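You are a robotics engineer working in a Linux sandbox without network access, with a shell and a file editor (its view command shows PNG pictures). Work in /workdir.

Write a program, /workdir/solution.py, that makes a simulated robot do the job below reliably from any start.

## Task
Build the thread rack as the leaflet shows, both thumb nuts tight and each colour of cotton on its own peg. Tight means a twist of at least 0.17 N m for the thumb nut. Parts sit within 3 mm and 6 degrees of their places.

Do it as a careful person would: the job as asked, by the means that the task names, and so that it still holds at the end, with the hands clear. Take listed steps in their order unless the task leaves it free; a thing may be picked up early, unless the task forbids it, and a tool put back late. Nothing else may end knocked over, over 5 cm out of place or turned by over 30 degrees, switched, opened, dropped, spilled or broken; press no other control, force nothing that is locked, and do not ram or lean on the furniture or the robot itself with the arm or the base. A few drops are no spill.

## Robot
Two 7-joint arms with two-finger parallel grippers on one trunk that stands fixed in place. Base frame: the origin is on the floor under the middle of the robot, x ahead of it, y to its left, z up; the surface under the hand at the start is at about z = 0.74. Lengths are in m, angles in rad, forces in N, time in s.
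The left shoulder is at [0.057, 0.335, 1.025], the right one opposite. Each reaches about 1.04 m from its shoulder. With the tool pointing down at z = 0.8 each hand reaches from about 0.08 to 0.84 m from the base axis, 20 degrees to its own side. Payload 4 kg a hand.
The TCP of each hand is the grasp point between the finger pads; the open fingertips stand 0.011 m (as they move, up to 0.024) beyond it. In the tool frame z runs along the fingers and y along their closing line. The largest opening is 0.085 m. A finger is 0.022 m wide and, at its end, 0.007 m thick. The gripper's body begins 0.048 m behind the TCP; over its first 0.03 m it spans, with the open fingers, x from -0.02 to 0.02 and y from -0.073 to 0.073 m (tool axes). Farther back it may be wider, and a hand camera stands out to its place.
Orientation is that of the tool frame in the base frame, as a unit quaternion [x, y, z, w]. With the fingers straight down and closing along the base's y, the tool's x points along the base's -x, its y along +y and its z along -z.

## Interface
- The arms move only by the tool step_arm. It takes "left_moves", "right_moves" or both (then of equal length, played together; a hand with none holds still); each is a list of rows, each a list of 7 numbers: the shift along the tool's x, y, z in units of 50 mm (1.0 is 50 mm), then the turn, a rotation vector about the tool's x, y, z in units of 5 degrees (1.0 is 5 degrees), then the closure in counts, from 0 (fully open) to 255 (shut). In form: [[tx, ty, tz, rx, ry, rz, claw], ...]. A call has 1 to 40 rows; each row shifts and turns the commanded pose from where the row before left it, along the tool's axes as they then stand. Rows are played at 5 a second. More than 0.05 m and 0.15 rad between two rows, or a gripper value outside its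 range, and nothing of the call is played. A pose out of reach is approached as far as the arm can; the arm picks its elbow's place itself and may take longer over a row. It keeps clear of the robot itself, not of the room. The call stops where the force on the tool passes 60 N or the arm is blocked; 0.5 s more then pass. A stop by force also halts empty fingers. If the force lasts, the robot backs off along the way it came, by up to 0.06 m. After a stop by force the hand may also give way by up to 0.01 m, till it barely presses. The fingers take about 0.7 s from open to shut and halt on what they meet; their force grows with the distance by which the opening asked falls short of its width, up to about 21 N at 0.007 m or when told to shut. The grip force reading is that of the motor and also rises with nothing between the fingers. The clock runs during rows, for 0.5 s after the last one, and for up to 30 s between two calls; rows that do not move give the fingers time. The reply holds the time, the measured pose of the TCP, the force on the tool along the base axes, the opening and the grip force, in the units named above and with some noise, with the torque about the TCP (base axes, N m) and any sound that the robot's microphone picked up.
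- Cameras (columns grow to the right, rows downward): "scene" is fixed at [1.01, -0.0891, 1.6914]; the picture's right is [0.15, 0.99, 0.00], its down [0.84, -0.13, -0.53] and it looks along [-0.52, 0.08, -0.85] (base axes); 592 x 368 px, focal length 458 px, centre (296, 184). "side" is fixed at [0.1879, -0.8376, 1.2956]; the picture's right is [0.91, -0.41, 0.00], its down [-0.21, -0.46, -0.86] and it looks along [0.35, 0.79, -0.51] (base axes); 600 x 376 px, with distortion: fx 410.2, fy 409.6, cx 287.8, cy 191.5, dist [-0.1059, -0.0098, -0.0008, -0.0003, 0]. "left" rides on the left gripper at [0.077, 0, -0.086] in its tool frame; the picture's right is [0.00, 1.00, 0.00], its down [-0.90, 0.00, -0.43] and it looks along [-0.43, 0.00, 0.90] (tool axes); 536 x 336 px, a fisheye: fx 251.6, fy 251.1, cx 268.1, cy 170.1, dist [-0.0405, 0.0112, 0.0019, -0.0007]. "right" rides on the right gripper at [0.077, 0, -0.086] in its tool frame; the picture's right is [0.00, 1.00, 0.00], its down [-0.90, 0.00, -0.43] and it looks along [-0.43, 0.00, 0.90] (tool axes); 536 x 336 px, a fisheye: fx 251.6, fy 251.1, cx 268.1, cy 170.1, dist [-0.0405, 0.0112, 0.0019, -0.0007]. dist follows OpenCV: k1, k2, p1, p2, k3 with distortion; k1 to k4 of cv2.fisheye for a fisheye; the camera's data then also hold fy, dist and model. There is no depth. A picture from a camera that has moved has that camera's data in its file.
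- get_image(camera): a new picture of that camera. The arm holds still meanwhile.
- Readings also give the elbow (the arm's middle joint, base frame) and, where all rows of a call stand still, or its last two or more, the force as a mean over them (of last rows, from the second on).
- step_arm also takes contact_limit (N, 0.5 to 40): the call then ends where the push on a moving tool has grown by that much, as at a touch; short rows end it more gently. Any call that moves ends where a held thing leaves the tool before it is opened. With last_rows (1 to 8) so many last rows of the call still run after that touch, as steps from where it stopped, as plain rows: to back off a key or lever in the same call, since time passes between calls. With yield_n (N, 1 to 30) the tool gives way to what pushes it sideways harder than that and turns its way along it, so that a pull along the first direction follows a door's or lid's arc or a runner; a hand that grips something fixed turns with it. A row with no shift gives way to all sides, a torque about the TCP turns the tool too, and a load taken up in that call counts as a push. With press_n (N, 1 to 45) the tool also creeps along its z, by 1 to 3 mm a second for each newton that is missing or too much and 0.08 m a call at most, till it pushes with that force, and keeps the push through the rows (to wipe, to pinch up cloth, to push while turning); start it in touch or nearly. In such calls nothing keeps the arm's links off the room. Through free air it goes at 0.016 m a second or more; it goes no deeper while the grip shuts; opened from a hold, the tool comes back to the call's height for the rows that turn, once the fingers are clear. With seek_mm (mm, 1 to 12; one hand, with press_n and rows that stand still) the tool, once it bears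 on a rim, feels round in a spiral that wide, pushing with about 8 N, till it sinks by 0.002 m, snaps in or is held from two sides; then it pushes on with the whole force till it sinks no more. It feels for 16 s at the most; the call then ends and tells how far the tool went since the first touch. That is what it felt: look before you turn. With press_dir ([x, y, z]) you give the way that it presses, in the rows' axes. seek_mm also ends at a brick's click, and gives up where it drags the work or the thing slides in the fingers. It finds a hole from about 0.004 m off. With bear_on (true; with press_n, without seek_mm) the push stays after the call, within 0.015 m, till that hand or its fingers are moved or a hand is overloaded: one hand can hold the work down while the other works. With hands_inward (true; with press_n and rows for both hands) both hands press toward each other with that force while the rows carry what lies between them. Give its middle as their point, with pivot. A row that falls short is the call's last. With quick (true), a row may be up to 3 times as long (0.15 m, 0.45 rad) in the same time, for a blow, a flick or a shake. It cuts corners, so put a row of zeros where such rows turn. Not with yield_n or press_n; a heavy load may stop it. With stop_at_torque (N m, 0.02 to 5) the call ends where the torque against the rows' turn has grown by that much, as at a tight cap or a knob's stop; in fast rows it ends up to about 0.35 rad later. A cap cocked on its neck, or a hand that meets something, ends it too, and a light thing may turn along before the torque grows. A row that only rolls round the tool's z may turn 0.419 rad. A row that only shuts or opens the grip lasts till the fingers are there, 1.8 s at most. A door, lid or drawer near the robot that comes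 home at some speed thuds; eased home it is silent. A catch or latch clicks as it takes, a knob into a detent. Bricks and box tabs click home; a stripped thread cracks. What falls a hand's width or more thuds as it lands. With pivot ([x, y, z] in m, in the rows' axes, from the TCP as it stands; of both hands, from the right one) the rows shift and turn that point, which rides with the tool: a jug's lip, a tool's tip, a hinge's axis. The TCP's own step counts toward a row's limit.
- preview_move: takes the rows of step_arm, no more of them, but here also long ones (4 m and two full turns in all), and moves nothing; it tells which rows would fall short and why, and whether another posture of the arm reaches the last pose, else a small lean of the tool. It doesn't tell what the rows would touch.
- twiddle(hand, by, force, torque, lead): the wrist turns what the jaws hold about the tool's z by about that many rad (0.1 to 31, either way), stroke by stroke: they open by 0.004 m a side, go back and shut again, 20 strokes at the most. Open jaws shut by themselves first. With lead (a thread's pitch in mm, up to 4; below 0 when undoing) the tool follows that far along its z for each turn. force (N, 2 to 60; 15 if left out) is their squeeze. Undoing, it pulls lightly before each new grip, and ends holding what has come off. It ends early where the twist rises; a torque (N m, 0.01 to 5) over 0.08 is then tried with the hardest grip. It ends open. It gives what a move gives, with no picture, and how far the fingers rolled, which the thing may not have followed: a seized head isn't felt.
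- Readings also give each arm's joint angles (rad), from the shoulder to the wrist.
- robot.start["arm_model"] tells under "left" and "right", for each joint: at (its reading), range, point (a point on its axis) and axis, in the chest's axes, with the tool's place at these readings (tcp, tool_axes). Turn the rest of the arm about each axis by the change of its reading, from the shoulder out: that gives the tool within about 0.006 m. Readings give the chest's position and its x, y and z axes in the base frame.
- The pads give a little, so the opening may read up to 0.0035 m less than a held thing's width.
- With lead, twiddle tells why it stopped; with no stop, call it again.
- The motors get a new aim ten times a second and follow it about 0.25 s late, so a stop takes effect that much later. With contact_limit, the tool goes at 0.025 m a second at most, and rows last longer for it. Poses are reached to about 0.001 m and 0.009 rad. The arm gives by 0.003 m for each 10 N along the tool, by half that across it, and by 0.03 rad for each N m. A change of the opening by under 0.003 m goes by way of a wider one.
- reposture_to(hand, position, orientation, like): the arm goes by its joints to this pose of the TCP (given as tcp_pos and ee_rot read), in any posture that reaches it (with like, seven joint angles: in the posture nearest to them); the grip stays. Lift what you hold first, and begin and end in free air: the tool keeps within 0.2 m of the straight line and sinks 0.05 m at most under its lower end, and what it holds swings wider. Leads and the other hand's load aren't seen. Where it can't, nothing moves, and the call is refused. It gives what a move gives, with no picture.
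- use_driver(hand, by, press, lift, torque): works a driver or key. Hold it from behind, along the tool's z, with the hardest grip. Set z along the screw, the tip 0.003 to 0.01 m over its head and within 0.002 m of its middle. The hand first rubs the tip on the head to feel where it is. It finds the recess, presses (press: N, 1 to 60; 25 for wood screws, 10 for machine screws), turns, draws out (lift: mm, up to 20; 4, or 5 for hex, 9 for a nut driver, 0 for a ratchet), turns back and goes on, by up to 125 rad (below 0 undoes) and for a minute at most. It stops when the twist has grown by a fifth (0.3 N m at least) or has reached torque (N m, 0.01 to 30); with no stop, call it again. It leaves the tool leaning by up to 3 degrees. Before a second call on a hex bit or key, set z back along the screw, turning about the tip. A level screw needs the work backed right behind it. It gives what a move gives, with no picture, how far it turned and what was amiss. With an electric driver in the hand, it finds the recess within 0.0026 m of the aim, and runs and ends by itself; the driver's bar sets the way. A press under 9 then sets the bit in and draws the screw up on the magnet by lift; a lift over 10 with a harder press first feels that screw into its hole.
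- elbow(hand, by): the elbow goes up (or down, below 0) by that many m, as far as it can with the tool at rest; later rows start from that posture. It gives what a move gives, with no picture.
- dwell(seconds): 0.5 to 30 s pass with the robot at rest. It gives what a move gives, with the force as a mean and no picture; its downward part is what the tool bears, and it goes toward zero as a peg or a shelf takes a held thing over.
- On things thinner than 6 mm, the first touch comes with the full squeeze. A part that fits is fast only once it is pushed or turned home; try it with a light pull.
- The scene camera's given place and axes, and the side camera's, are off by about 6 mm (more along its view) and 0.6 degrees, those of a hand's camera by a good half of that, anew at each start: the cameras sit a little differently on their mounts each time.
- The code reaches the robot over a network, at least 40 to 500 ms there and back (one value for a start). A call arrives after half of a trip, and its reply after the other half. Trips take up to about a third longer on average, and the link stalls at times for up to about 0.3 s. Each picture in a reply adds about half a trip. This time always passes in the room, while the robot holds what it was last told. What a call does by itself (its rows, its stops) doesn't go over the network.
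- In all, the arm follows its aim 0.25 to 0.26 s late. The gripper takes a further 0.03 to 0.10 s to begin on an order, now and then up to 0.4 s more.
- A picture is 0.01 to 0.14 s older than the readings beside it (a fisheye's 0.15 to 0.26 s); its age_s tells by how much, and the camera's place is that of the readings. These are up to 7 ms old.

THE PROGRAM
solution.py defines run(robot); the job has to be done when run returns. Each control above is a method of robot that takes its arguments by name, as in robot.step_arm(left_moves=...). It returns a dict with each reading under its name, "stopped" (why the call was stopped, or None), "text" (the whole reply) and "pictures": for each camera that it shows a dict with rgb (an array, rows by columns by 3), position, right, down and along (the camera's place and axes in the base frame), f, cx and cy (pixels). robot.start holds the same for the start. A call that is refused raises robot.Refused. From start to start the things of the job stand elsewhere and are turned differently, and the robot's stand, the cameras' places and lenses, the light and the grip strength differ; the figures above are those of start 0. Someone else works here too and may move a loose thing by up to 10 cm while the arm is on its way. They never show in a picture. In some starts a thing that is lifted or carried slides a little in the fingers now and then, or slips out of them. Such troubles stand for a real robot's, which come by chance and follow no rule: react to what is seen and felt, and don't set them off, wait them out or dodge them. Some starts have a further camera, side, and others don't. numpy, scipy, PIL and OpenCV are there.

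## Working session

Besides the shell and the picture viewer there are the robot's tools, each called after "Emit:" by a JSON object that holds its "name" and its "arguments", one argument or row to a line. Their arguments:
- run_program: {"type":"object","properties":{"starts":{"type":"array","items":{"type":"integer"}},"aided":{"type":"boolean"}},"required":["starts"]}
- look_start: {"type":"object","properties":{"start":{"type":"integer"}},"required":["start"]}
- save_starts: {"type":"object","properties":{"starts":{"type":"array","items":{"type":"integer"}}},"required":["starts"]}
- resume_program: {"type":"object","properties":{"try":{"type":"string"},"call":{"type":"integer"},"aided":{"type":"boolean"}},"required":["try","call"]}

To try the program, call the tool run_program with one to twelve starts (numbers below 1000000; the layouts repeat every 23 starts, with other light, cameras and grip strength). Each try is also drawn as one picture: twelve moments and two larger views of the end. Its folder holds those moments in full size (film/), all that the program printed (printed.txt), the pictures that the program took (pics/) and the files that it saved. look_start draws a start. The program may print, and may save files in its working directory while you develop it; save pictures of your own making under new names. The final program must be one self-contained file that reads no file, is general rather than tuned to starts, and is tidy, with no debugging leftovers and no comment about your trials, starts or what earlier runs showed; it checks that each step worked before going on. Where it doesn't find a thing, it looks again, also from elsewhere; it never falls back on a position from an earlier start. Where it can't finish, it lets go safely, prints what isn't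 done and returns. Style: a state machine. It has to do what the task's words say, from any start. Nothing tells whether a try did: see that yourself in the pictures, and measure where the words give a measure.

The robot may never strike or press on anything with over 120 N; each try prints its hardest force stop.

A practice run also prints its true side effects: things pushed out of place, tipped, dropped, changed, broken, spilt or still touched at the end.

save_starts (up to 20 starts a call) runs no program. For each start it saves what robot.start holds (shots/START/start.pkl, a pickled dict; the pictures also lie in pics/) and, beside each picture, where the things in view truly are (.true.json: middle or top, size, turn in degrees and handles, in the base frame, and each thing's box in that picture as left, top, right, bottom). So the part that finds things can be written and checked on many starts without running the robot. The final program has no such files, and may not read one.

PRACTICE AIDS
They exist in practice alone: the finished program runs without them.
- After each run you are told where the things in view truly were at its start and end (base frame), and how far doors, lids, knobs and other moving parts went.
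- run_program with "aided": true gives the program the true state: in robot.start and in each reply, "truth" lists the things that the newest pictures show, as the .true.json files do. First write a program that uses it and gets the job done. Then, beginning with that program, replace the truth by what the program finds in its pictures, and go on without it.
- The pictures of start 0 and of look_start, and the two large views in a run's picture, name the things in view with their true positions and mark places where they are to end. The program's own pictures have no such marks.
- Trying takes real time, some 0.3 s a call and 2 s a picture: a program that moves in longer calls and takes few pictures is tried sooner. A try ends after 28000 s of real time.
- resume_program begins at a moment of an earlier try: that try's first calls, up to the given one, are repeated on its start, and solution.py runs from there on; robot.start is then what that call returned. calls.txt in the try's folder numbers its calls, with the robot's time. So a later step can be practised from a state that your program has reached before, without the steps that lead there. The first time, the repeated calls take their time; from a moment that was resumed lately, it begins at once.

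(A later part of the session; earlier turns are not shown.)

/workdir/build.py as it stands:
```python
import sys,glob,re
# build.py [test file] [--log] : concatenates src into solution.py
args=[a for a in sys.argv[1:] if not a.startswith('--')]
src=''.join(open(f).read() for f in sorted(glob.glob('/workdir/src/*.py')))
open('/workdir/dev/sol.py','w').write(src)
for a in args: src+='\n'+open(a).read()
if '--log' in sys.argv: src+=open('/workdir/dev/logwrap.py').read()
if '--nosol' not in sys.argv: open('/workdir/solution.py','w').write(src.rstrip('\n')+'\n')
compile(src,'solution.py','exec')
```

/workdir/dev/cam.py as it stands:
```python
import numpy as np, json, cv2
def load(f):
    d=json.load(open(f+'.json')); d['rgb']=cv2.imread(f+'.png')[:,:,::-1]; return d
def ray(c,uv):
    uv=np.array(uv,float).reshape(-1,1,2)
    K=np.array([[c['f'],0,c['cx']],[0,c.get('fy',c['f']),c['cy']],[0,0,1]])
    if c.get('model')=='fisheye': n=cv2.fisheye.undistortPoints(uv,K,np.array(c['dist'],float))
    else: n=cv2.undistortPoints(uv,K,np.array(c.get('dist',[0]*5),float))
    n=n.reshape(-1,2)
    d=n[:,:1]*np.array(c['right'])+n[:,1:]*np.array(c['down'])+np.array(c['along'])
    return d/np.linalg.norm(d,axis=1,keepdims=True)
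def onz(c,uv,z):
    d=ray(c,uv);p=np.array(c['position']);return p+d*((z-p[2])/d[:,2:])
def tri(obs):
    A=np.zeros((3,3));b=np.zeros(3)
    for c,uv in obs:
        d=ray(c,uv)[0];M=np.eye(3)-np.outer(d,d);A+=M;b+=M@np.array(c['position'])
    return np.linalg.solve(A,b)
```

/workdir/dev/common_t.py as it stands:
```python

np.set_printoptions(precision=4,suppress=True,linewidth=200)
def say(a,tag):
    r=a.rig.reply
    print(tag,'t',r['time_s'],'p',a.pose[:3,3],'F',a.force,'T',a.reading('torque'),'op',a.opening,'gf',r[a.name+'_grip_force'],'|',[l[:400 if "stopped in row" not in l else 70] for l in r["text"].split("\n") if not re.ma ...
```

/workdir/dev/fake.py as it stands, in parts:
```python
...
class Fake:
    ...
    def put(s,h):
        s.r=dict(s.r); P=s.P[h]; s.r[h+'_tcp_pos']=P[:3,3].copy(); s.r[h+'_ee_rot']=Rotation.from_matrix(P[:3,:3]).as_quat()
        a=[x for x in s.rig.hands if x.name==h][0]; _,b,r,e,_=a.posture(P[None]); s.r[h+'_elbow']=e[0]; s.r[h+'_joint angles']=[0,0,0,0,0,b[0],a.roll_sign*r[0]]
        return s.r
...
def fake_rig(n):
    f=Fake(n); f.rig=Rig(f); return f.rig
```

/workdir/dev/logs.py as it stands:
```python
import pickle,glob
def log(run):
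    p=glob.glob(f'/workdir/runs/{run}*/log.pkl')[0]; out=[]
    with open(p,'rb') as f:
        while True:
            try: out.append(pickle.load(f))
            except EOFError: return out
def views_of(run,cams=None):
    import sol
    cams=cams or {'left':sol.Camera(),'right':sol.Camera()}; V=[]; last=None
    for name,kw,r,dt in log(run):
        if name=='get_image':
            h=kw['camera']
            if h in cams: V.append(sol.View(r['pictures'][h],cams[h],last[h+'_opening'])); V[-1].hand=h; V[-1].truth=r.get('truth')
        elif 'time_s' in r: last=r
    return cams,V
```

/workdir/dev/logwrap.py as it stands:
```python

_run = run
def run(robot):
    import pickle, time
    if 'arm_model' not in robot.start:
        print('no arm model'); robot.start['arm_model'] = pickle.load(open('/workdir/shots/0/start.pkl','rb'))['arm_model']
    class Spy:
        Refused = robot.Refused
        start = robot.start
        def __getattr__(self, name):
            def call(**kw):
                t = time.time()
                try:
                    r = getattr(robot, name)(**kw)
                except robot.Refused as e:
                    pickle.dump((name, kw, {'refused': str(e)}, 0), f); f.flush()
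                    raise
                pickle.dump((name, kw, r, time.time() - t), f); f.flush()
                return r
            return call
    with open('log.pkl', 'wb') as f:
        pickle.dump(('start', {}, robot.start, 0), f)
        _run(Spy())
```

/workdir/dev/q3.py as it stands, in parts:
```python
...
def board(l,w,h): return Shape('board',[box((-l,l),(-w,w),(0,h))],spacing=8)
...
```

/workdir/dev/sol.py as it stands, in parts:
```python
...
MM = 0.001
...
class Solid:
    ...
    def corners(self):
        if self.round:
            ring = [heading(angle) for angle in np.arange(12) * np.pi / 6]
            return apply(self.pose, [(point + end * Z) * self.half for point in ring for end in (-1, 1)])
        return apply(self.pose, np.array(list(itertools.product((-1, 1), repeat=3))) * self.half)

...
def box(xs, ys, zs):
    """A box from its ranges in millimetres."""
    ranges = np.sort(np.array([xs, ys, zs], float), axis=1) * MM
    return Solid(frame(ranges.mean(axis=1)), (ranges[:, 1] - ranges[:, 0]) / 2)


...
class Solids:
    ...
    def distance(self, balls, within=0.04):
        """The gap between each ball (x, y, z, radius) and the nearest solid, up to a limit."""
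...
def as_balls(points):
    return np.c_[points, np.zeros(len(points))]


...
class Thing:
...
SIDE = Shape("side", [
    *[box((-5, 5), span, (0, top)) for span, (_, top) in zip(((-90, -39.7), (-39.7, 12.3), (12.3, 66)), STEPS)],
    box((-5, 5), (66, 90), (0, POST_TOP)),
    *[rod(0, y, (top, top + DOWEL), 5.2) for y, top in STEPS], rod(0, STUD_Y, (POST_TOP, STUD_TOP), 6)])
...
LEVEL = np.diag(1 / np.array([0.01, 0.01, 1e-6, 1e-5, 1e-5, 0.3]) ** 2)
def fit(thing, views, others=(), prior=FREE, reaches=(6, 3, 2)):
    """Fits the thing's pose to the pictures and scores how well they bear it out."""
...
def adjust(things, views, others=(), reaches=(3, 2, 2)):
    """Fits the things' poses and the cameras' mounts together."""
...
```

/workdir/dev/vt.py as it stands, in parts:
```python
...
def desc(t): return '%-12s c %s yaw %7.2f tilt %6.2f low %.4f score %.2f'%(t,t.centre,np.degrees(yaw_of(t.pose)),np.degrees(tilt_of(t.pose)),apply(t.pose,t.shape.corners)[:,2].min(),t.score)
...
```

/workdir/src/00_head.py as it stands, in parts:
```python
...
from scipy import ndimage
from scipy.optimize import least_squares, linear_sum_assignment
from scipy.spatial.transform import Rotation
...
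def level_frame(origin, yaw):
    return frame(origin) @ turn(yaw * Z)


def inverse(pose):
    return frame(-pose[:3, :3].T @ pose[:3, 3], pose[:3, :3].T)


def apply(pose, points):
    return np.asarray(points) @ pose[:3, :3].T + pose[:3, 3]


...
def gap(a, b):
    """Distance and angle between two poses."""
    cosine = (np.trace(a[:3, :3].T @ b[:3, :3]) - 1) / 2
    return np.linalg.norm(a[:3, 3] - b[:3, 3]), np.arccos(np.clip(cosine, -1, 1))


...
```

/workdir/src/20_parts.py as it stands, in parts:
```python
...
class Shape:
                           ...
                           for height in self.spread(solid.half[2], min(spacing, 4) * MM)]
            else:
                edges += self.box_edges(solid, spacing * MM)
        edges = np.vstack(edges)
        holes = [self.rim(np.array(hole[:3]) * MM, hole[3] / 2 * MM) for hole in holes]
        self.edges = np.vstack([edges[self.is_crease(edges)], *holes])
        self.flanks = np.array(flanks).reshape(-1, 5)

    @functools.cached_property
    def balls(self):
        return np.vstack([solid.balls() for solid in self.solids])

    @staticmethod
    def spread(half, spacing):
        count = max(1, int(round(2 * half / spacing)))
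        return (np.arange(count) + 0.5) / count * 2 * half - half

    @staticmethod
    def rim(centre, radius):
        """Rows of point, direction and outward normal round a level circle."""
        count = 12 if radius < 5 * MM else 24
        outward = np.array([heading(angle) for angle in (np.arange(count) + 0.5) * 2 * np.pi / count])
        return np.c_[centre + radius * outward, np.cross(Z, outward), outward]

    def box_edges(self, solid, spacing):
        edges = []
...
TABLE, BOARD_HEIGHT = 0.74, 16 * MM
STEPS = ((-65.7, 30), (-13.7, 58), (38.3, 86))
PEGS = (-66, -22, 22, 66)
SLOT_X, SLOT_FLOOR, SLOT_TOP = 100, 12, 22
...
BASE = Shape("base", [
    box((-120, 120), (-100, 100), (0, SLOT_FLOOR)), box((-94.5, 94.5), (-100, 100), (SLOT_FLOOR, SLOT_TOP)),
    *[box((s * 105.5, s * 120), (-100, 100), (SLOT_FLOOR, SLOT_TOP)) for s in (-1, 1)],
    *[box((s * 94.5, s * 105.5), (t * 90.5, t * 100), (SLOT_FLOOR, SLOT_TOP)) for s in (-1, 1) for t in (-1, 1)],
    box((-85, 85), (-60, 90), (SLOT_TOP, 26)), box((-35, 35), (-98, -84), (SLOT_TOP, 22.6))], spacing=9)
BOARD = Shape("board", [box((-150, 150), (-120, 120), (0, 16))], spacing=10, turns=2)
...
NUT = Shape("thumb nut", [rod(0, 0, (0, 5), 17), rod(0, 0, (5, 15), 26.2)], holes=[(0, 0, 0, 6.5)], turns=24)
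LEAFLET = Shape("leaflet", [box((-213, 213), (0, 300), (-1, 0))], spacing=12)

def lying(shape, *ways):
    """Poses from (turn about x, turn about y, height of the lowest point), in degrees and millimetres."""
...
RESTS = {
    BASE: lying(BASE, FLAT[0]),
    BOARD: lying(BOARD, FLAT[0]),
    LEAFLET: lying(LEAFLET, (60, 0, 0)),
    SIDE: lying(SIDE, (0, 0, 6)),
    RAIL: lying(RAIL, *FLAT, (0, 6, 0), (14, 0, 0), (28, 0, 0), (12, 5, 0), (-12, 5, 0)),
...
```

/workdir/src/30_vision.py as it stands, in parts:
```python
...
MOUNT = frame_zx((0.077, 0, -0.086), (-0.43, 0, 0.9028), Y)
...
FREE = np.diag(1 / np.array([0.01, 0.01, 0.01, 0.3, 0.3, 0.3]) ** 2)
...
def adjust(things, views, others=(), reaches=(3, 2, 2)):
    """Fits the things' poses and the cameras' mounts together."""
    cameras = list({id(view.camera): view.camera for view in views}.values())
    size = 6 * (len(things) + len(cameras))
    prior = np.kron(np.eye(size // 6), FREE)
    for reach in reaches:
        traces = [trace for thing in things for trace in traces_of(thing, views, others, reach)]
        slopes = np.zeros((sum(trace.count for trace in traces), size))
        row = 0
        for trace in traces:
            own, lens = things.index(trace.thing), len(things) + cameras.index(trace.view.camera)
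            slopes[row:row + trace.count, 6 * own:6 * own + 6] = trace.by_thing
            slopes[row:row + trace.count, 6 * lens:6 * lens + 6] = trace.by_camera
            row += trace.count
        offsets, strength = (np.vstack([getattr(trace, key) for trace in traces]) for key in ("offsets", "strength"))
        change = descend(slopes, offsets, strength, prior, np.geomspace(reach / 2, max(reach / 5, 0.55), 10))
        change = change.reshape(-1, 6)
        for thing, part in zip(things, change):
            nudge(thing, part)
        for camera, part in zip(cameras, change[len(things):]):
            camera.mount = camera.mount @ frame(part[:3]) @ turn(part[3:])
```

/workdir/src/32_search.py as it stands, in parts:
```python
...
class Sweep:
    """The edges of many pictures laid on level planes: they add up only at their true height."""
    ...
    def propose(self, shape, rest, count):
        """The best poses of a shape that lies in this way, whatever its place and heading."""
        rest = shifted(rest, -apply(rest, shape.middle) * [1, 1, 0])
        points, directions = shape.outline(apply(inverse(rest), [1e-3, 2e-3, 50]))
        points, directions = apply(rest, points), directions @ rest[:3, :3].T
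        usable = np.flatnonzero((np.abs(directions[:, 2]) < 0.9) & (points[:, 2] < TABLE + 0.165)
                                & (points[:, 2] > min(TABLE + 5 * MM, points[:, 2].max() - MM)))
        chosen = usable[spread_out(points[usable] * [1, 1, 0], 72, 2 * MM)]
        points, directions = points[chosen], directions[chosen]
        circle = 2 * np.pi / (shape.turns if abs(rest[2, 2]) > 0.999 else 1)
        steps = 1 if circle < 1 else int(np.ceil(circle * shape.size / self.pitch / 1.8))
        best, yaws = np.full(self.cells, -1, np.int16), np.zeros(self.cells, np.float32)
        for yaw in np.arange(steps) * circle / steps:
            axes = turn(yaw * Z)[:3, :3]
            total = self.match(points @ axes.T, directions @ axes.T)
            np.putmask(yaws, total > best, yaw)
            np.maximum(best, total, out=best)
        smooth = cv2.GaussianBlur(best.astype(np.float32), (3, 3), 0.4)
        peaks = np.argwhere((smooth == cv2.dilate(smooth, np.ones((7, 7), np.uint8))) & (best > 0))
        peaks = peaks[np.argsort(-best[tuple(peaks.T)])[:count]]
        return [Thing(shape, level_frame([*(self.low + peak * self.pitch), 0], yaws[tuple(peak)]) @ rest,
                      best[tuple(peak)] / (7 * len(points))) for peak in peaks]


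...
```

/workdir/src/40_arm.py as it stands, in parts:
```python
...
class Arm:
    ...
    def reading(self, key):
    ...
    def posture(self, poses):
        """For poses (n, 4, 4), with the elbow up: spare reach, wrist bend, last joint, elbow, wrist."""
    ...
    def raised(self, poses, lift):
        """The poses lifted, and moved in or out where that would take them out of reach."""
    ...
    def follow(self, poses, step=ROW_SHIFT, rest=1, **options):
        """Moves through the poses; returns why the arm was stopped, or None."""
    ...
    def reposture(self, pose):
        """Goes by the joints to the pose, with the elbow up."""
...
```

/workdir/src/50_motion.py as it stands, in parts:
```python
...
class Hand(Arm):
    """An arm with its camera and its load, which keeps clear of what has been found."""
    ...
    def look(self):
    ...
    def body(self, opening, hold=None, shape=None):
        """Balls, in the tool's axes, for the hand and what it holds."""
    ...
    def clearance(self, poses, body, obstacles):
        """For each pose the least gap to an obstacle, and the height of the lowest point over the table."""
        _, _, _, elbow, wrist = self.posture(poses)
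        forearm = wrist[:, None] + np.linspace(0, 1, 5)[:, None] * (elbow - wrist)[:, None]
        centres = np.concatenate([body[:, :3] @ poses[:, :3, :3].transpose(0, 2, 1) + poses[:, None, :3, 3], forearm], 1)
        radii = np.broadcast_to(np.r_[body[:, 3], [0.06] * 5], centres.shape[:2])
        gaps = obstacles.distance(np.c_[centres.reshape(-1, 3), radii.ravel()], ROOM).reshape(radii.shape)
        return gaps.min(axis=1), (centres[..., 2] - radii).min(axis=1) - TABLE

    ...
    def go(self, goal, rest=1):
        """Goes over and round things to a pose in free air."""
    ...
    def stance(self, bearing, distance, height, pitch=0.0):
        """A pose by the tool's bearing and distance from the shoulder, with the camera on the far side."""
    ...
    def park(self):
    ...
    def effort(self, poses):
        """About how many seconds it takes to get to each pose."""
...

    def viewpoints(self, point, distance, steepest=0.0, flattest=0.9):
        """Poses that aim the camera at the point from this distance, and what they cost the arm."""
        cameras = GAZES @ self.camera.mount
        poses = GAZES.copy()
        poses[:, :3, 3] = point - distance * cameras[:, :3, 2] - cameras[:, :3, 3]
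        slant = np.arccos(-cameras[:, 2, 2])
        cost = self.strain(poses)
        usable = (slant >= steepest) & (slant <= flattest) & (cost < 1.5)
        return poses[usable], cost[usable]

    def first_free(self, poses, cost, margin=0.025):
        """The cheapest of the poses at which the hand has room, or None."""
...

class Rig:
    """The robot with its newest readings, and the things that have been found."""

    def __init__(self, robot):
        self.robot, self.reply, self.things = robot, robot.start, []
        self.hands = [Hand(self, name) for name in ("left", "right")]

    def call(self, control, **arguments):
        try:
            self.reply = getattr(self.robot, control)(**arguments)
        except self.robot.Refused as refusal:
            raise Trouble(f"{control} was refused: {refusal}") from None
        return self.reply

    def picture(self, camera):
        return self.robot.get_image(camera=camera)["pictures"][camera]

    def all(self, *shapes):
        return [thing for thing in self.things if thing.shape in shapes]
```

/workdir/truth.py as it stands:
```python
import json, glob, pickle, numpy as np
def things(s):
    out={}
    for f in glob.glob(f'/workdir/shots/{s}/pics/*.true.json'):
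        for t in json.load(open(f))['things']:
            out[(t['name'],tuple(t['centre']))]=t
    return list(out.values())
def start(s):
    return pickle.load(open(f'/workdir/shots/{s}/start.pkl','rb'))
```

```bash
cd /workdir && python3 - <<'EOF'
s=open('src/20_parts.py').read()
s=s.replace('box((-213, 213), (0, 300), (-1, 0))','box((-210, 210), (0, 297), (-1, 0))').replace('lying(LEAFLET, (60, 0, 0))','lying(LEAFLET, (60, 0, 4))')
open('src/20_parts.py','w').write(s)
s=open('src/32_search.py').read()
s=s.replace('''(points[:, 2] < TABLE + 0.165)
                                & (points[:, 2] > min(TABLE + 5 * MM, points[:, 2].max() - MM)))''','''(points[:, 2] > TABLE + 3 * MM))''')
open('src/32_search.py','w').write(s)
EOF
python3 build.py --nosol; cd dev && cat > q8.py <<'EOF'
from vt import *
from logs import *
ims=[]
for s in (3,9,16):
    c,V=views_of(f'012_start{s}')
    t0=time.time(); sw=Sweep(V,(.15,-1.0),(1.15,.8),4*MM); F=[]
    for sh,n in ((BASE,4),(BOARD,4),(LEAFLET,3)):
        P=sw.propose(sh,RESTS[sh][0],n)
        for p in P:
            s0=p.score; c0=p.centre; fit(p,V,prior=LEVEL,reaches=(6,4,3)); print(s,'%.2f'%s0,desc(p),'moved %.3f'%np.linalg.norm(p.centre-c0))
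        print(time.time()-t0)
EOF
python3 q8.py
```

```text
3 0.51 base         c [ 0.35   -0.4514  0.753 ] yaw -171.25 tilt   0.00 low 0.7400 score 0.60 moved 0.001
3 0.42 base         c [ 0.3547 -0.4821  0.753 ] yaw    8.40 tilt   0.00 low 0.7400 score 0.49 moved 0.006
3 0.35 base         c [ 0.3556 -0.1295  0.753 ] yaw -179.89 tilt   0.00 low 0.7400 score 0.28 moved 0.006
3 0.34 base         c [ 0.3425 -0.1288  0.753 ] yaw -179.25 tilt   0.00 low 0.7400 score 0.24 moved 0.009
1.1379048824310303
3 0.74 board        c [ 0.3964 -0.1943  0.748 ] yaw    0.14 tilt   0.00 low 0.7400 score 0.58 moved 0.002
3 0.58 board        c [ 0.3195 -0.1803  0.748 ] yaw   89.99 tilt   0.00 low 0.7400 score 0.39 moved 0.005
3 0.57 board        c [ 0.3196 -0.2239  0.748 ] yaw   90.02 tilt   0.00 low 0.7400 score 0.43 moved 0.002
3 0.49 board        c [ 0.3744 -0.7511  0.748 ] yaw    0.70 tilt   0.00 low 0.7400 score 0.56 moved 0.001
1.6753876209259033
3 0.61 leaflet      c [ 0.721  -0.4379  0.8729] yaw  -77.31 tilt  60.00 low 0.7440 score 0.76 moved 0.002
3 0.55 leaflet      c [ 0.7142 -0.4063  0.8729] yaw  -77.20 tilt  60.00 low 0.7440 score 0.40 moved 0.002
3 0.52 leaflet      c [ 0.7115 -0.3942  0.8729] yaw  -77.27 tilt  60.00 low 0.7440 score 0.37 moved 0.010
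3.1646931171417236
9 0.53 base         c [0.6547 0.058  0.753 ] yaw  -47.65 tilt   0.00 low 0.7400 score 0.56 moved 0.002
9 0.36 base         c [0.6769 0.0782 0.753 ] yaw  132.23 tilt   0.00 low 0.7400 score 0.40 moved 0.002
9 0.33 base         c [0.4095 0.2051 0.753 ] yaw  134.84 tilt   0.00 low 0.7400 score 0.25 moved 0.001
9 0.33 base         c [0.4326 0.1863 0.753 ] yaw -134.66 tilt   0.00 low 0.7400 score 0.25 moved 0.006
1.1029322147369385
9 0.79 board        c [0.4494 0.245  0.748 ] yaw   44.94 tilt   0.00 low 0.7400 score 0.50 moved 0.001
9 0.56 board        c [ 0.8748 -0.1736  0.748 ] yaw   34.18 tilt   0.00 low 0.7400 score 0.51 moved 0.004
9 0.53 board        c [0.4147 0.1696 0.748 ] yaw  133.89 tilt   0.00 low 0.7400 score 0.38 moved 0.002
9 0.50 board        c [0.3869 0.1986 0.748 ] yaw  134.03 tilt   0.00 low 0.7400 score 0.29 moved 0.003
1.672391414642334
9 0.48 leaflet      c [0.8845 0.256  0.8729] yaw  -51.64 tilt  60.00 low 0.7440 score 0.61 moved 0.007
9 0.45 leaflet      c [0.2341 0.2226 0.8729] yaw  -92.21 tilt  60.00 low 0.7440 score 0.23 moved 0.005
9 0.39 leaflet      c [0.8419 0.3111 0.8729] yaw  -51.54 tilt  60.00 low 0.7440 score 0.36 moved 0.004
2.9749338626861572
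16 0.52 base         c [0.7067 0.1193 0.753 ] yaw  -41.01 tilt   0.00 low 0.7400 score 0.57 moved 0.001
16 0.37 base         c [0.728  0.1439 0.753 ] yaw  139.00 tilt   0.00 low 0.7400 score 0.42 moved 0.002
16 0.27 base         c [0.7407 0.1659 0.753 ] yaw -131.05 tilt   0.00 low 0.7400 score 0.24 moved 0.008
16 0.26 base         c [ 0.8685 -0.1217  0.753 ] yaw   40.61 tilt   0.00 low 0.7400 score 0.30 moved 0.006
1.083249807357788
16 0.70 board        c [0.4867 0.2856 0.748 ] yaw   45.12 tilt   0.00 low 0.7400 score 0.51 moved 0.003
16 0.53 board        c [ 0.9175 -0.1221  0.748 ] yaw   39.09 tilt   0.00 low 0.7400 score 0.49 moved 0.002
16 0.49 board        c [0.4548 0.2536 0.748 ] yaw   44.84 tilt   0.00 low 0.7400 score 0.39 moved 0.002
16 0.43 board        c [0.7179 0.1753 0.748 ] yaw   44.42 tilt   0.00 low 0.7400 score 0.36 moved 0.001
1.603261947631836
16 0.55 leaflet      c [0.9225 0.2883 0.8729] yaw  -46.72 tilt  60.00 low 0.7440 score 0.67 moved 0.004
16 0.44 leaflet      c [0.876  0.3381 0.8729] yaw  -46.82 tilt  60.00 low 0.7440 score 0.42 moved 0.006
16 0.41 leaflet      c [0.8809 0.6318 0.8729] yaw  134.27 tilt  60.00 low 0.7440 score 0.30 moved 0.015
2.7897825241088867
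```

```bash
cd /workdir && python3 - <<'EOF'
s=open('src/50_motion.py').read()
s=s.replace("(centres[..., 2] - radii).min(axis=1) - TABLE","(centres[..., 2] - radii).min(axis=1) - self.rig.floor")
s=s.replace("the height of the lowest point over the table","the height of the lowest point over the floor")
s=s.replace('''        self.hands = [Hand(self''','''        self.floor = TABLE
        self.hands = [Hand(self''')
s=s.replace('''

class Rig:''','''
    def outlook(self, point, distance, earlier=(), **slants):
        """A free pose that shows the point: near at hand, from above, and unlike the earlier ones."""
        for farther in (1, 1.2, 1.5, 2):
            poses, cost = self.viewpoints(point, farther * distance, **slants)
            gaze = poses[:, :3, :3] @ self.camera.mount[:3, 2]
            cost = cost + 0.12 * self.effort(poses) + 2 * (1 + gaze[:, 2])
            for pose in earlier:
                cost += 3 * np.exp(-np.linalg.norm(gaze - pose[:3, :3] @ self.camera.mount[:3, 2], axis=1) / 0.4)
                cost += np.exp(-np.linalg.norm(poses[:, :3, 0] - pose[:3, 0], axis=1) / 0.8)
            pose = self.first_free(poses, cost)
            if pose is not None:
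                return pose
        return None

    def handicap(self, point):
        """How awkward it is for this hand to look at the point."""
        poses, cost = self.viewpoints(point, 0.32)
        return np.min(cost + 2 * (1 + poses[:, 2, :3] @ self.camera.mount[:3, 2]), initial=9) \\
            + 0.3 * np.linalg.norm(point - self.shoulder)


class Rig:''')
s=s.replace("def viewpoints(self, point, distance, steepest=0.0, flattest=0.9):","def viewpoints(self, point, distance, flattest=1.0):")
s=s.replace("usable = (slant >= steepest) & (slant <= flattest) & (cost < 1.5)","usable = (slant <= flattest) & (cost < 1.5)")
open('src/50_motion.py','w').write(s)
s=open('src/30_vision.py').read()
s=s.replace('''    prior = np.kron(np.eye(size // 6), FREE)
''','''    prior = block_diag(*[LEVEL if thing.shape in (BASE, BOARD) else FREE for thing in things], *[FREE] * len(cameras))
''')
open('src/30_vision.py','w').write(s)
s=open('src/00_head.py').read()
s=s.replace("from scipy.optimize","from scipy.linalg import block_diag\nfrom scipy.optimize")
open('src/00_head.py','w').write(s)
EOF
cat > src/34_finding.py <<'EOF'


def overlap(one, other):
    """Whether two things would stand in the same place."""
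    if np.linalg.norm(one.centre - other.centre) > one.shape.size + other.shape.size:
        return False
    if len(one.shape.core) > len(other.shape.core):
        one, other = other, one
    inside = apply(inverse(other.pose) @ one.pose, one.shape.core)
    return np.mean(other.shape.body.distance(as_balls(inside)) < 0) > 0.04


def best_of(candidates, count, known, least):
    """The best candidates that stand clear of one another and of the known things."""
    chosen = []
    for candidate in sorted(candidates, key=lambda thing: -thing.score):
        if len(chosen) < count and candidate.score >= least \
                and not any(overlap(candidate, other) for other in [*known, *chosen]):
            chosen.append(candidate)
    return chosen


def find_furniture(views):
    """The base, the two boards and the leaflet, as far as these distant views show them."""
    sweep, found = Sweep(views, (0.12, -1.0), (1.15, 0.9), 4 * MM), []
    for shape, count in ((LEAFLET, 1), (BASE, 1), (BOARD, 2)):
        candidates = [fit(thing, views, found, LEVEL, (6, 4, 3))
                      for thing in sweep.propose(shape, RESTS[shape][0], 5 * count)]
        found += best_of(candidates, count, found, 0.4)
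    return found


def raster(points, spacing):
    """Points, row by row to and fro, that cover the smallest rectangle round the given ones."""
    centre, size, degrees = cv2.minAreaRect(points[:, :2].astype(np.float32))
    pose = level_frame([*centre, TABLE + 0.02], np.radians(degrees) + (size[1] > size[0]) * np.pi / 2)
    xs, ys = (np.linspace(-length / 2, length / 2, 2 + int(length / spacing)) for length in (max(size), min(size)))
    return apply(pose, [(x, y, 0) for row, x in enumerate(xs) for y in (ys[::-1] if row % 2 else ys)])
EOF
python3 - <<'EOF'
s=open('/workdir/src/20_parts.py').read()
s=s.replace('''    @staticmethod
    def spread(''','''    @functools.cached_property
    def core(self):
        """Points spread through the inside."""
        low, high = self.corners.min(axis=0), self.corners.max(axis=0)
        points = np.array(list(itertools.product(*[middle + self.spread(half, max(half / 6, 4 * MM))
                                                   for middle, half in zip(self.middle, (high - low) / 2)])))
        return points[self.body.distance(as_balls(points)) < 0]

    @staticmethod
    def spread(''')
open('/workdir/src/20_parts.py','w').write(s)
EOF
cat > dev/t6.py <<'EOF'
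def corners_of(things): return np.vstack([apply(t.pose,t.shape.corners) for t in things])
def run(robot):
    rig=Rig(robot); views=[]
    for h in rig.hands:
        h.follow(h.raised(h.aim[None],1.15-h.aim[2,3]))
    for h in rig.hands:
        s=np.sign(h.shoulder[1])
        h.reposture(h.stance(1.35*s,0.36,1.15))
    for h in rig.hands:
        s=np.sign(h.shoulder[1])
        for b,d in ((0.6,0.36),(0.1,0.56),(-0.3,0.62),(-0.7,0.45),(0.0,0.36)):
            h.go(h.stance(b*s,d,1.16,0.5)); views.append(h.look())
        h.park()
    rig.things=find_furniture(views); rig.floor=TABLE+0.16
    print([(str(t),round(t.score,2)) for t in rig.things])
    base=rig.all(BASE)[0]; flat=rig.all(BASE,BOARD)
    points=raster(corners_of(flat),0.16)
    owner=[min(rig.hands,key=lambda h:h.handicap(p)) for p in points]
    for h in rig.hands:
        earlier=[]
        for k in range(6):
            pose=h.outlook(base.centre,0.32,earlier); earlier.append(pose)
            try: h.go(pose)
            except Trouble as t: say(h,str(t)); print(h.reading('joint angles'),gap(h.pose,pose),h.posture(pose[None])[:3])
            views.append(h.look())
        for p,o in zip(points,owner):
            if o is h:
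                pose=h.outlook(p,0.32)
                if pose is None: print('no pose',p); continue
                try: h.go(pose)
                except Trouble as t: say(h,str(t)); print(h.reading('joint angles'),gap(h.pose,pose),h.posture(pose[None])[:3])
                views.append(h.look())
        h.park()
    print(len(views),rig.reply['time_s'])
EOF
python3 build.py dev/common_t.py dev/t6.py --log && cd dev && cat > q9.py <<'EOF'
from fake import *
from logs import *
for s in (3,9,16):
    c,V=views_of(f'012_start{s}')
    t0=time.time(); F=find_furniture(V); print(time.time()-t0)
    for t in F: print(desc(t))
    rig=fake_rig(s); rig.things=F; rig.floor=TABLE+.16
    for h in rig.hands: h.reposture(h.stance(1.35*np.sign(h.shoulder[1]),.36,1.15))
    base=rig.all(BASE)[0]
    points=raster(np.vstack([apply(t.pose,t.shape.corners) for t in rig.all(BASE,BOARD)]),0.16)
    owner=[min(rig.hands,key=lambda h:h.handicap(p)) for p in points]; print(''.join(o.name[0] for o in owner))
    for h in rig.hands:
        earlier=[]
        for k in range(6):
            pose=h.outlook(base.centre,0.32,earlier); earlier.append(pose); h.go(pose)
            if s==3: print(h.name,(pose@MOUNT)[:3,3],(pose@MOUNT)[:3,2],np.ravel(h.posture(pose[None])[:3]),rig.reply['time_s'])
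        for p,o in zip(points,owner):
            if o is h:
                pose=h.outlook(p,0.32); h.go(pose)
                if s==16: print(h.name,p,(pose@MOUNT)[:3,3],np.ravel(h.posture(pose[None])[:3]),rig.reply['time_s'])
        h.park()
    print(time.time()-t0)
EOF
python3 q9.py
```

```text
3.2392725944519043
leaflet      c [ 0.721  -0.4379  0.8729] yaw  -77.31 tilt  60.00 low 0.7440 score 0.76
base         c [ 0.35   -0.4514  0.753 ] yaw -171.25 tilt   0.00 low 0.7400 score 0.60
board        c [ 0.3964 -0.1943  0.748 ] yaw    0.13 tilt   0.00 low 0.7400 score 0.57
board        c [ 0.3744 -0.7511  0.748 ] yaw    0.70 tilt   0.00 low 0.7400 score 0.56
rrrrrrrrrrrrrrrrrrrllrrr
left [ 0.3203 -0.3999  1.1324] [ 0.0774 -0.1341 -0.9879] [ 0.0958  0.7871 -0.3333] 7.800000000000003
left [ 0.3832 -0.2229  1.0598] [-0.0864 -0.5951 -0.799 ] [ 0.0682  1.1657 -2.2059] 11.999999999999993
left [ 0.1849 -0.349   1.0842] [ 0.43   -0.2668 -0.8625] [0.0347 1.3278 1.8987] 18.99999999999997
left [ 0.4345 -0.3051  1.0978] [-0.22  -0.381 -0.898] [0.0611 1.2489 1.6417] 21.999999999999964
left [ 0.207  -0.2701  1.0598] [ 0.3724 -0.4722 -0.799 ] [0.0727 1.1701 2.4821] 25.599999999999955
left [ 0.2397 -0.4254  1.1199] [ 0.2874 -0.0678 -0.9554] [0.0959 0.7921 0.0842] 29.599999999999945
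right [ 0.3777 -0.4993  1.133 ] [-0.072   0.1247 -0.9896] [0.1213 0.9952 0.981 ] 41.60000000000003
right [ 0.3832 -0.2229  1.0598] [-0.0864 -0.5951 -0.799 ] [ 0.1046  1.0168 -0.487 ] 45.60000000000007
right [ 0.1247 -0.5815  1.0354] [ 0.5868  0.3388 -0.7354] [0.0869 1.0826 1.1564] 52.00000000000015
right [ 0.5754 -0.5815  1.0354] [-0.5868  0.3388 -0.7354] [0.1177 1.6061 0.0682] 56.00000000000019
right [ 0.207  -0.2701  1.0598] [ 0.3724 -0.4722 -0.799 ] [ 0.0781  1.1755 -2.0872] 61.60000000000026
right [ 0.5754 -0.3213  1.0354] [-0.5868 -0.3388 -0.7354] [ 0.1696  1.4632 -0.4786] 65.60000000000029
4.837530136108398
3.4995157718658447
leaflet      c [0.8845 0.256  0.8729] yaw  -51.64 tilt  60.00 low 0.7440 score 0.61
base         c [0.6547 0.058  0.753 ] yaw  -47.65 tilt   0.00 low 0.7400 score 0.56
board        c [ 0.8748 -0.1736  0.748 ] yaw   34.18 tilt   0.00 low 0.7400 score 0.51
board        c [0.4494 0.245  0.748 ] yaw   44.94 tilt   0.00 low 0.7400 score 0.50
rrrrrrrrlrrrrrllllllllllllll
4.751747369766235
2.9797914028167725
leaflet      c [0.9225 0.2883 0.8729] yaw  -46.73 tilt  60.00 low 0.7440 score 0.67
base         c [0.7067 0.1193 0.753 ] yaw  -41.01 tilt   0.00 low 0.7400 score 0.57
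board        c [0.4867 0.2856 0.748 ] yaw   45.13 tilt   0.00 low 0.7400 score 0.51
board        c [ 0.9175 -0.122   0.748 ] yaw   39.09 tilt   0.00 low 0.7400 score 0.49
rrrrrrrrllrrrlllllllllllllll
left [0.9264 0.097  0.76  ] [0.8178 0.0644 1.1269] [0.0523 0.933  0.8979] 25.799999999999958
left [0.8505 0.0199 0.76  ] [0.799  0.0496 1.1394] [0.0797 0.8384 0.2826] 27.599999999999955
left [0.6736 0.0421 0.76  ] [0.7215 0.0145 1.14  ] [0.0673 1.2444 0.1022] 29.199999999999953
left [0.7495 0.1192 0.76  ] [0.698  0.149  1.1394] [0.1903 0.6338 0.5538] 30.79999999999995
left [0.8255 0.1964 0.76  ] [0.774  0.2261 1.1394] [0.1292 0.797  0.7122] 32.39999999999995
left [0.7246 0.2957 0.76  ] [0.6731 0.3255 1.1394] [0.2112 0.7595 1.066 ] 34.19999999999996
left [0.6486 0.2186 0.76  ] [0.6763 0.1707 1.14  ] [0.1079 1.2737 1.0329] 36.199999999999974
left [0.5727 0.1415 0.76  ] [0.6003 0.0936 1.14  ] [0.1623 1.1303 0.8865] 37.79999999999998
left [0.4967 0.0643 0.76  ] [0.5244 0.0164 1.14  ] [0.2002 1.0325 0.6719] 39.39999999999999
left [0.3958 0.1637 0.76  ] [0.4235 0.1158 1.14  ] [0.1642 0.9864 0.8513] 41.2
left [0.4718 0.2408 0.76  ] [0.4994 0.1929 1.14  ] [0.21   1.0723 1.1228] 42.80000000000001
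left [0.5477 0.3179 0.76  ] [0.5754 0.2701 1.14  ] [0.1915 1.1863 1.282 ] 44.40000000000002
left [0.6236 0.3951 0.76  ] [0.6119 0.3065 1.1335] [0.1808 1.0689 1.2908] 45.800000000000026
left [0.5227 0.4944 0.76  ] [0.5706 0.4668 1.14  ] [0.1986 1.13   1.1124] 47.60000000000004
left [0.4468 0.4173 0.76  ] [0.4947 0.3896 1.14  ] [0.1869 1.0356 1.0357] 49.200000000000045
left [0.3708 0.3401 0.76  ] [0.4187 0.3125 1.14  ] [0.1209 0.9956 0.8491] 50.800000000000054
left [0.2949 0.263  0.76  ] [0.3835 0.2747 1.1335] [0.1089 1.1141 0.8163] 52.20000000000006
right [ 1.1282 -0.1016  0.76  ] [ 0.8789 -0.1264  1.1694] [ 0.042   0.7296 -1.196 ] 93.20000000000053
right [ 1.0523 -0.1788  0.76  ] [ 0.906  -0.2632  1.1048] [ 0.0618  0.6747 -1.0492] 95.00000000000054
right [ 0.9764 -0.2559  0.76  ] [ 0.8301 -0.3404  1.1048] [ 0.1245  0.6603 -1.4221] 96.60000000000055
right [ 0.9004 -0.3331  0.76  ] [ 0.7918 -0.3004  1.1269] [ 0.0842  0.9588 -1.3837] 98.60000000000056
right [ 0.7995 -0.2337  0.76  ] [ 0.748  -0.2635  1.1394] [ 0.1519  0.7818 -0.8264] 100.40000000000057
right [ 0.8755 -0.1566  0.76  ] [ 0.8239 -0.1863  1.1394] [ 0.0816  0.8872 -0.5773] 102.00000000000058
right [ 0.9514 -0.0794  0.76  ] [ 0.8051 -0.1639  1.1048] [ 0.1583  0.3843 -1.2795] 103.60000000000059
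right [ 1.0273 -0.0023  0.76  ] [ 0.881  -0.0868  1.1048] [ 0.0743  0.4732 -0.715 ] 105.2000000000006
right [ 0.7745 -0.0572  0.76  ] [ 0.7448 -0.1087  1.1394] [ 0.0899  1.0825 -1.1366] 107.20000000000061
right [ 0.6986 -0.1344  0.76  ] [ 0.6689 -0.1859  1.1394] [ 0.1609  1.0213 -1.3647] 108.80000000000062
right [ 0.5977 -0.035   0.76  ] [ 0.5679 -0.0865  1.1394] [ 0.2221  0.794  -1.2455] 110.60000000000063
4.246410369873047
```

```bash
cd /workdir/dev && cat > q10.py <<'EOF'
from vt import *
from logs import *
for s in (3,9,16):
    c,V=views_of(f'012_start{s}')
    F=find_furniture(V)
    adjust(F,V,F,(4,3,2)); print([round(fit(t,V,F,LEVEL,(2,)).score,2) for t in F], [ (inverse(MOUNT)@k.mount)[:3,3] for k in c.values()])
    C=[]
    for b in F[2:]:
        for sym in BOARD.symmetries:
            for x in (68.5,125.5):
                for yaw in (0,np.pi):
                    t=fit(Thing(SIDE,b.pose@sym@level_frame([x*MM,0,6*MM],yaw)),V,F,LEVEL,(4,3,2)); t.b=b; C.append(t)
    print(np.round([t.score for t in C],2))
    for t in best_of(C,2,F[:2],0.2): print(desc(t),(inverse(t.b.pose)@t.pose)[:3,3])
EOF
python3 q10.py
```

```text
[0.88, 0.69, 0.69, 0.64] [array([ 0.0023,  0.0007, -0.0064]), array([ 0.0001,  0.0009, -0.0034])]
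[0.21 0.19 0.12 0.12 0.1  0.12 0.16 0.14 0.35 0.59 0.24 0.57 0.2  0.26 0.13 0.16]
side         c [ 0.4401 -0.7514  0.8365] yaw -179.64 tilt   0.00 low 0.7460 score 0.59 [0.0675 0.0007 0.006 ]
side         c [ 0.4972 -0.7508  0.8365] yaw -179.65 tilt   0.00 low 0.7460 score 0.57 [0.1245 0.0007 0.006 ]
[0.84, 0.65, 0.62, 0.71] [array([-0.0016,  0.0018,  0.0026]), array([ 0.0029,  0.0019, -0.0049])]
[0.17 0.41 0.16 0.42 0.2  0.2  0.09 0.1  0.1  0.12 0.1  0.1  0.08 0.11 0.07 0.09]
side         c [ 0.98   -0.1027  0.8365] yaw -146.20 tilt   0.00 low 0.7460 score 0.42 [0.1229 0.0003 0.006 ]
side         c [ 0.9331 -0.1347  0.8365] yaw -146.02 tilt   0.00 low 0.7460 score 0.41 [0.0661 0.0003 0.006 ]
[0.9, 0.72, 0.71, 0.66] [array([ 0.004 ,  0.0016, -0.0012]), array([ 0.    ,  0.0001, -0.0015])]
[0.06 0.06 0.11 0.12 0.11 0.09 0.08 0.09 0.19 0.49 0.2  0.51 0.16 0.19 0.15 0.14]
side         c [ 1.0172 -0.0448  0.8365] yaw -141.47 tilt   0.00 low 0.7460 score 0.51 [0.1248 0.     0.006 ]
side         c [ 0.9728 -0.0804  0.8365] yaw -141.41 tilt   0.00 low 0.7460 score 0.49 [0.0679 0.0001 0.006 ]
```

```bash
cd /workdir && python3 - <<'EOF'
s=open('src/34_finding.py').read()
old=s[s.index("def find_furniture"):s.index("def raster")]
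new='''def find_layout(views):
    """The leaflet, the base, the boards and the sides in their slots, as far as distant views show them."""
    sweep, found = Sweep(views, (0.12, -1.0), (1.15, 0.9), 4 * MM), []
    for shape, count in ((LEAFLET, 1), (BASE, 1), (BOARD, 2)):
        candidates = [fit(thing, views, found, LEVEL, (6, 4, 3))
                      for thing in sweep.propose(shape, RESTS[shape][0], 5 * count)]
        found += best_of(candidates, count, found, 0.38)
    if found:
        adjust(found, views, found, (4, 3, 2))
    slots = [board.pose @ end @ level_frame((x * MM, 0, 6 * MM), yaw) for board in found if board.shape is BOARD
             for end in BOARD.symmetries for x in KIT_SLOTS for yaw in (0, np.pi)]
    return found + best_of([fit(Thing(SIDE, pose), views, found, LEVEL, (4, 3, 2)) for pose in slots], 2, [], 0.3)


'''
s=s.replace(old,new)
open('src/34_finding.py','w').write(s)
s=open('src/20_parts.py').read()
s=s.replace("PEGS = (-66","KIT_SLOTS = (67.5, 124.5)\nPEGS = (-66")
open('src/20_parts.py','w').write(s)
s=open('dev/t6.py').read()
s=s.replace("find_furniture(views); rig.floor=TABLE+0.16","find_layout(views); rig.floor=TABLE+0.04").replace("base.centre,0.32","base.centre,0.28").replace("outlook(p,0.32)","outlook(p,0.27)").replace("0.16)","0.15)")
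s=s.replace("print([(str(t),round(t.score,2)) for t in rig.things])","print([round(t.score,2) for t in rig.things])")
open('dev/t6.py','w').write(s)
EOF
python3 build.py dev/common_t.py dev/t6.py --log; cd dev; sed -i 's/find_furniture/find_layout/; s/TABLE+.16/TABLE+.04/; s/0\.32/0.27/g; s/if s==3: print/if 0: print/; s/if s==16: print/if 0: print/' q9.py; python3 q9.py | tail -9
```

```text
5.674896717071533
leaflet      c [0.9229 0.2853 0.8765] yaw  -46.36 tilt  59.65 low 0.7474 score 0.67
base         c [0.7079 0.1175 0.753 ] yaw  -41.05 tilt   0.00 low 0.7400 score 0.57
board        c [0.4872 0.2833 0.748 ] yaw   45.02 tilt   0.00 low 0.7400 score 0.51
board        c [ 0.92  -0.123  0.748] yaw   38.78 tilt   0.00 low 0.7400 score 0.49
side         c [ 1.0172 -0.0448  0.8365] yaw -141.47 tilt   0.00 low 0.7460 score 0.51
side         c [ 0.9728 -0.0804  0.8365] yaw -141.42 tilt   0.00 low 0.7460 score 0.49
rrrrrrrrllrrrlllllllllllllll
6.744256258010864
```

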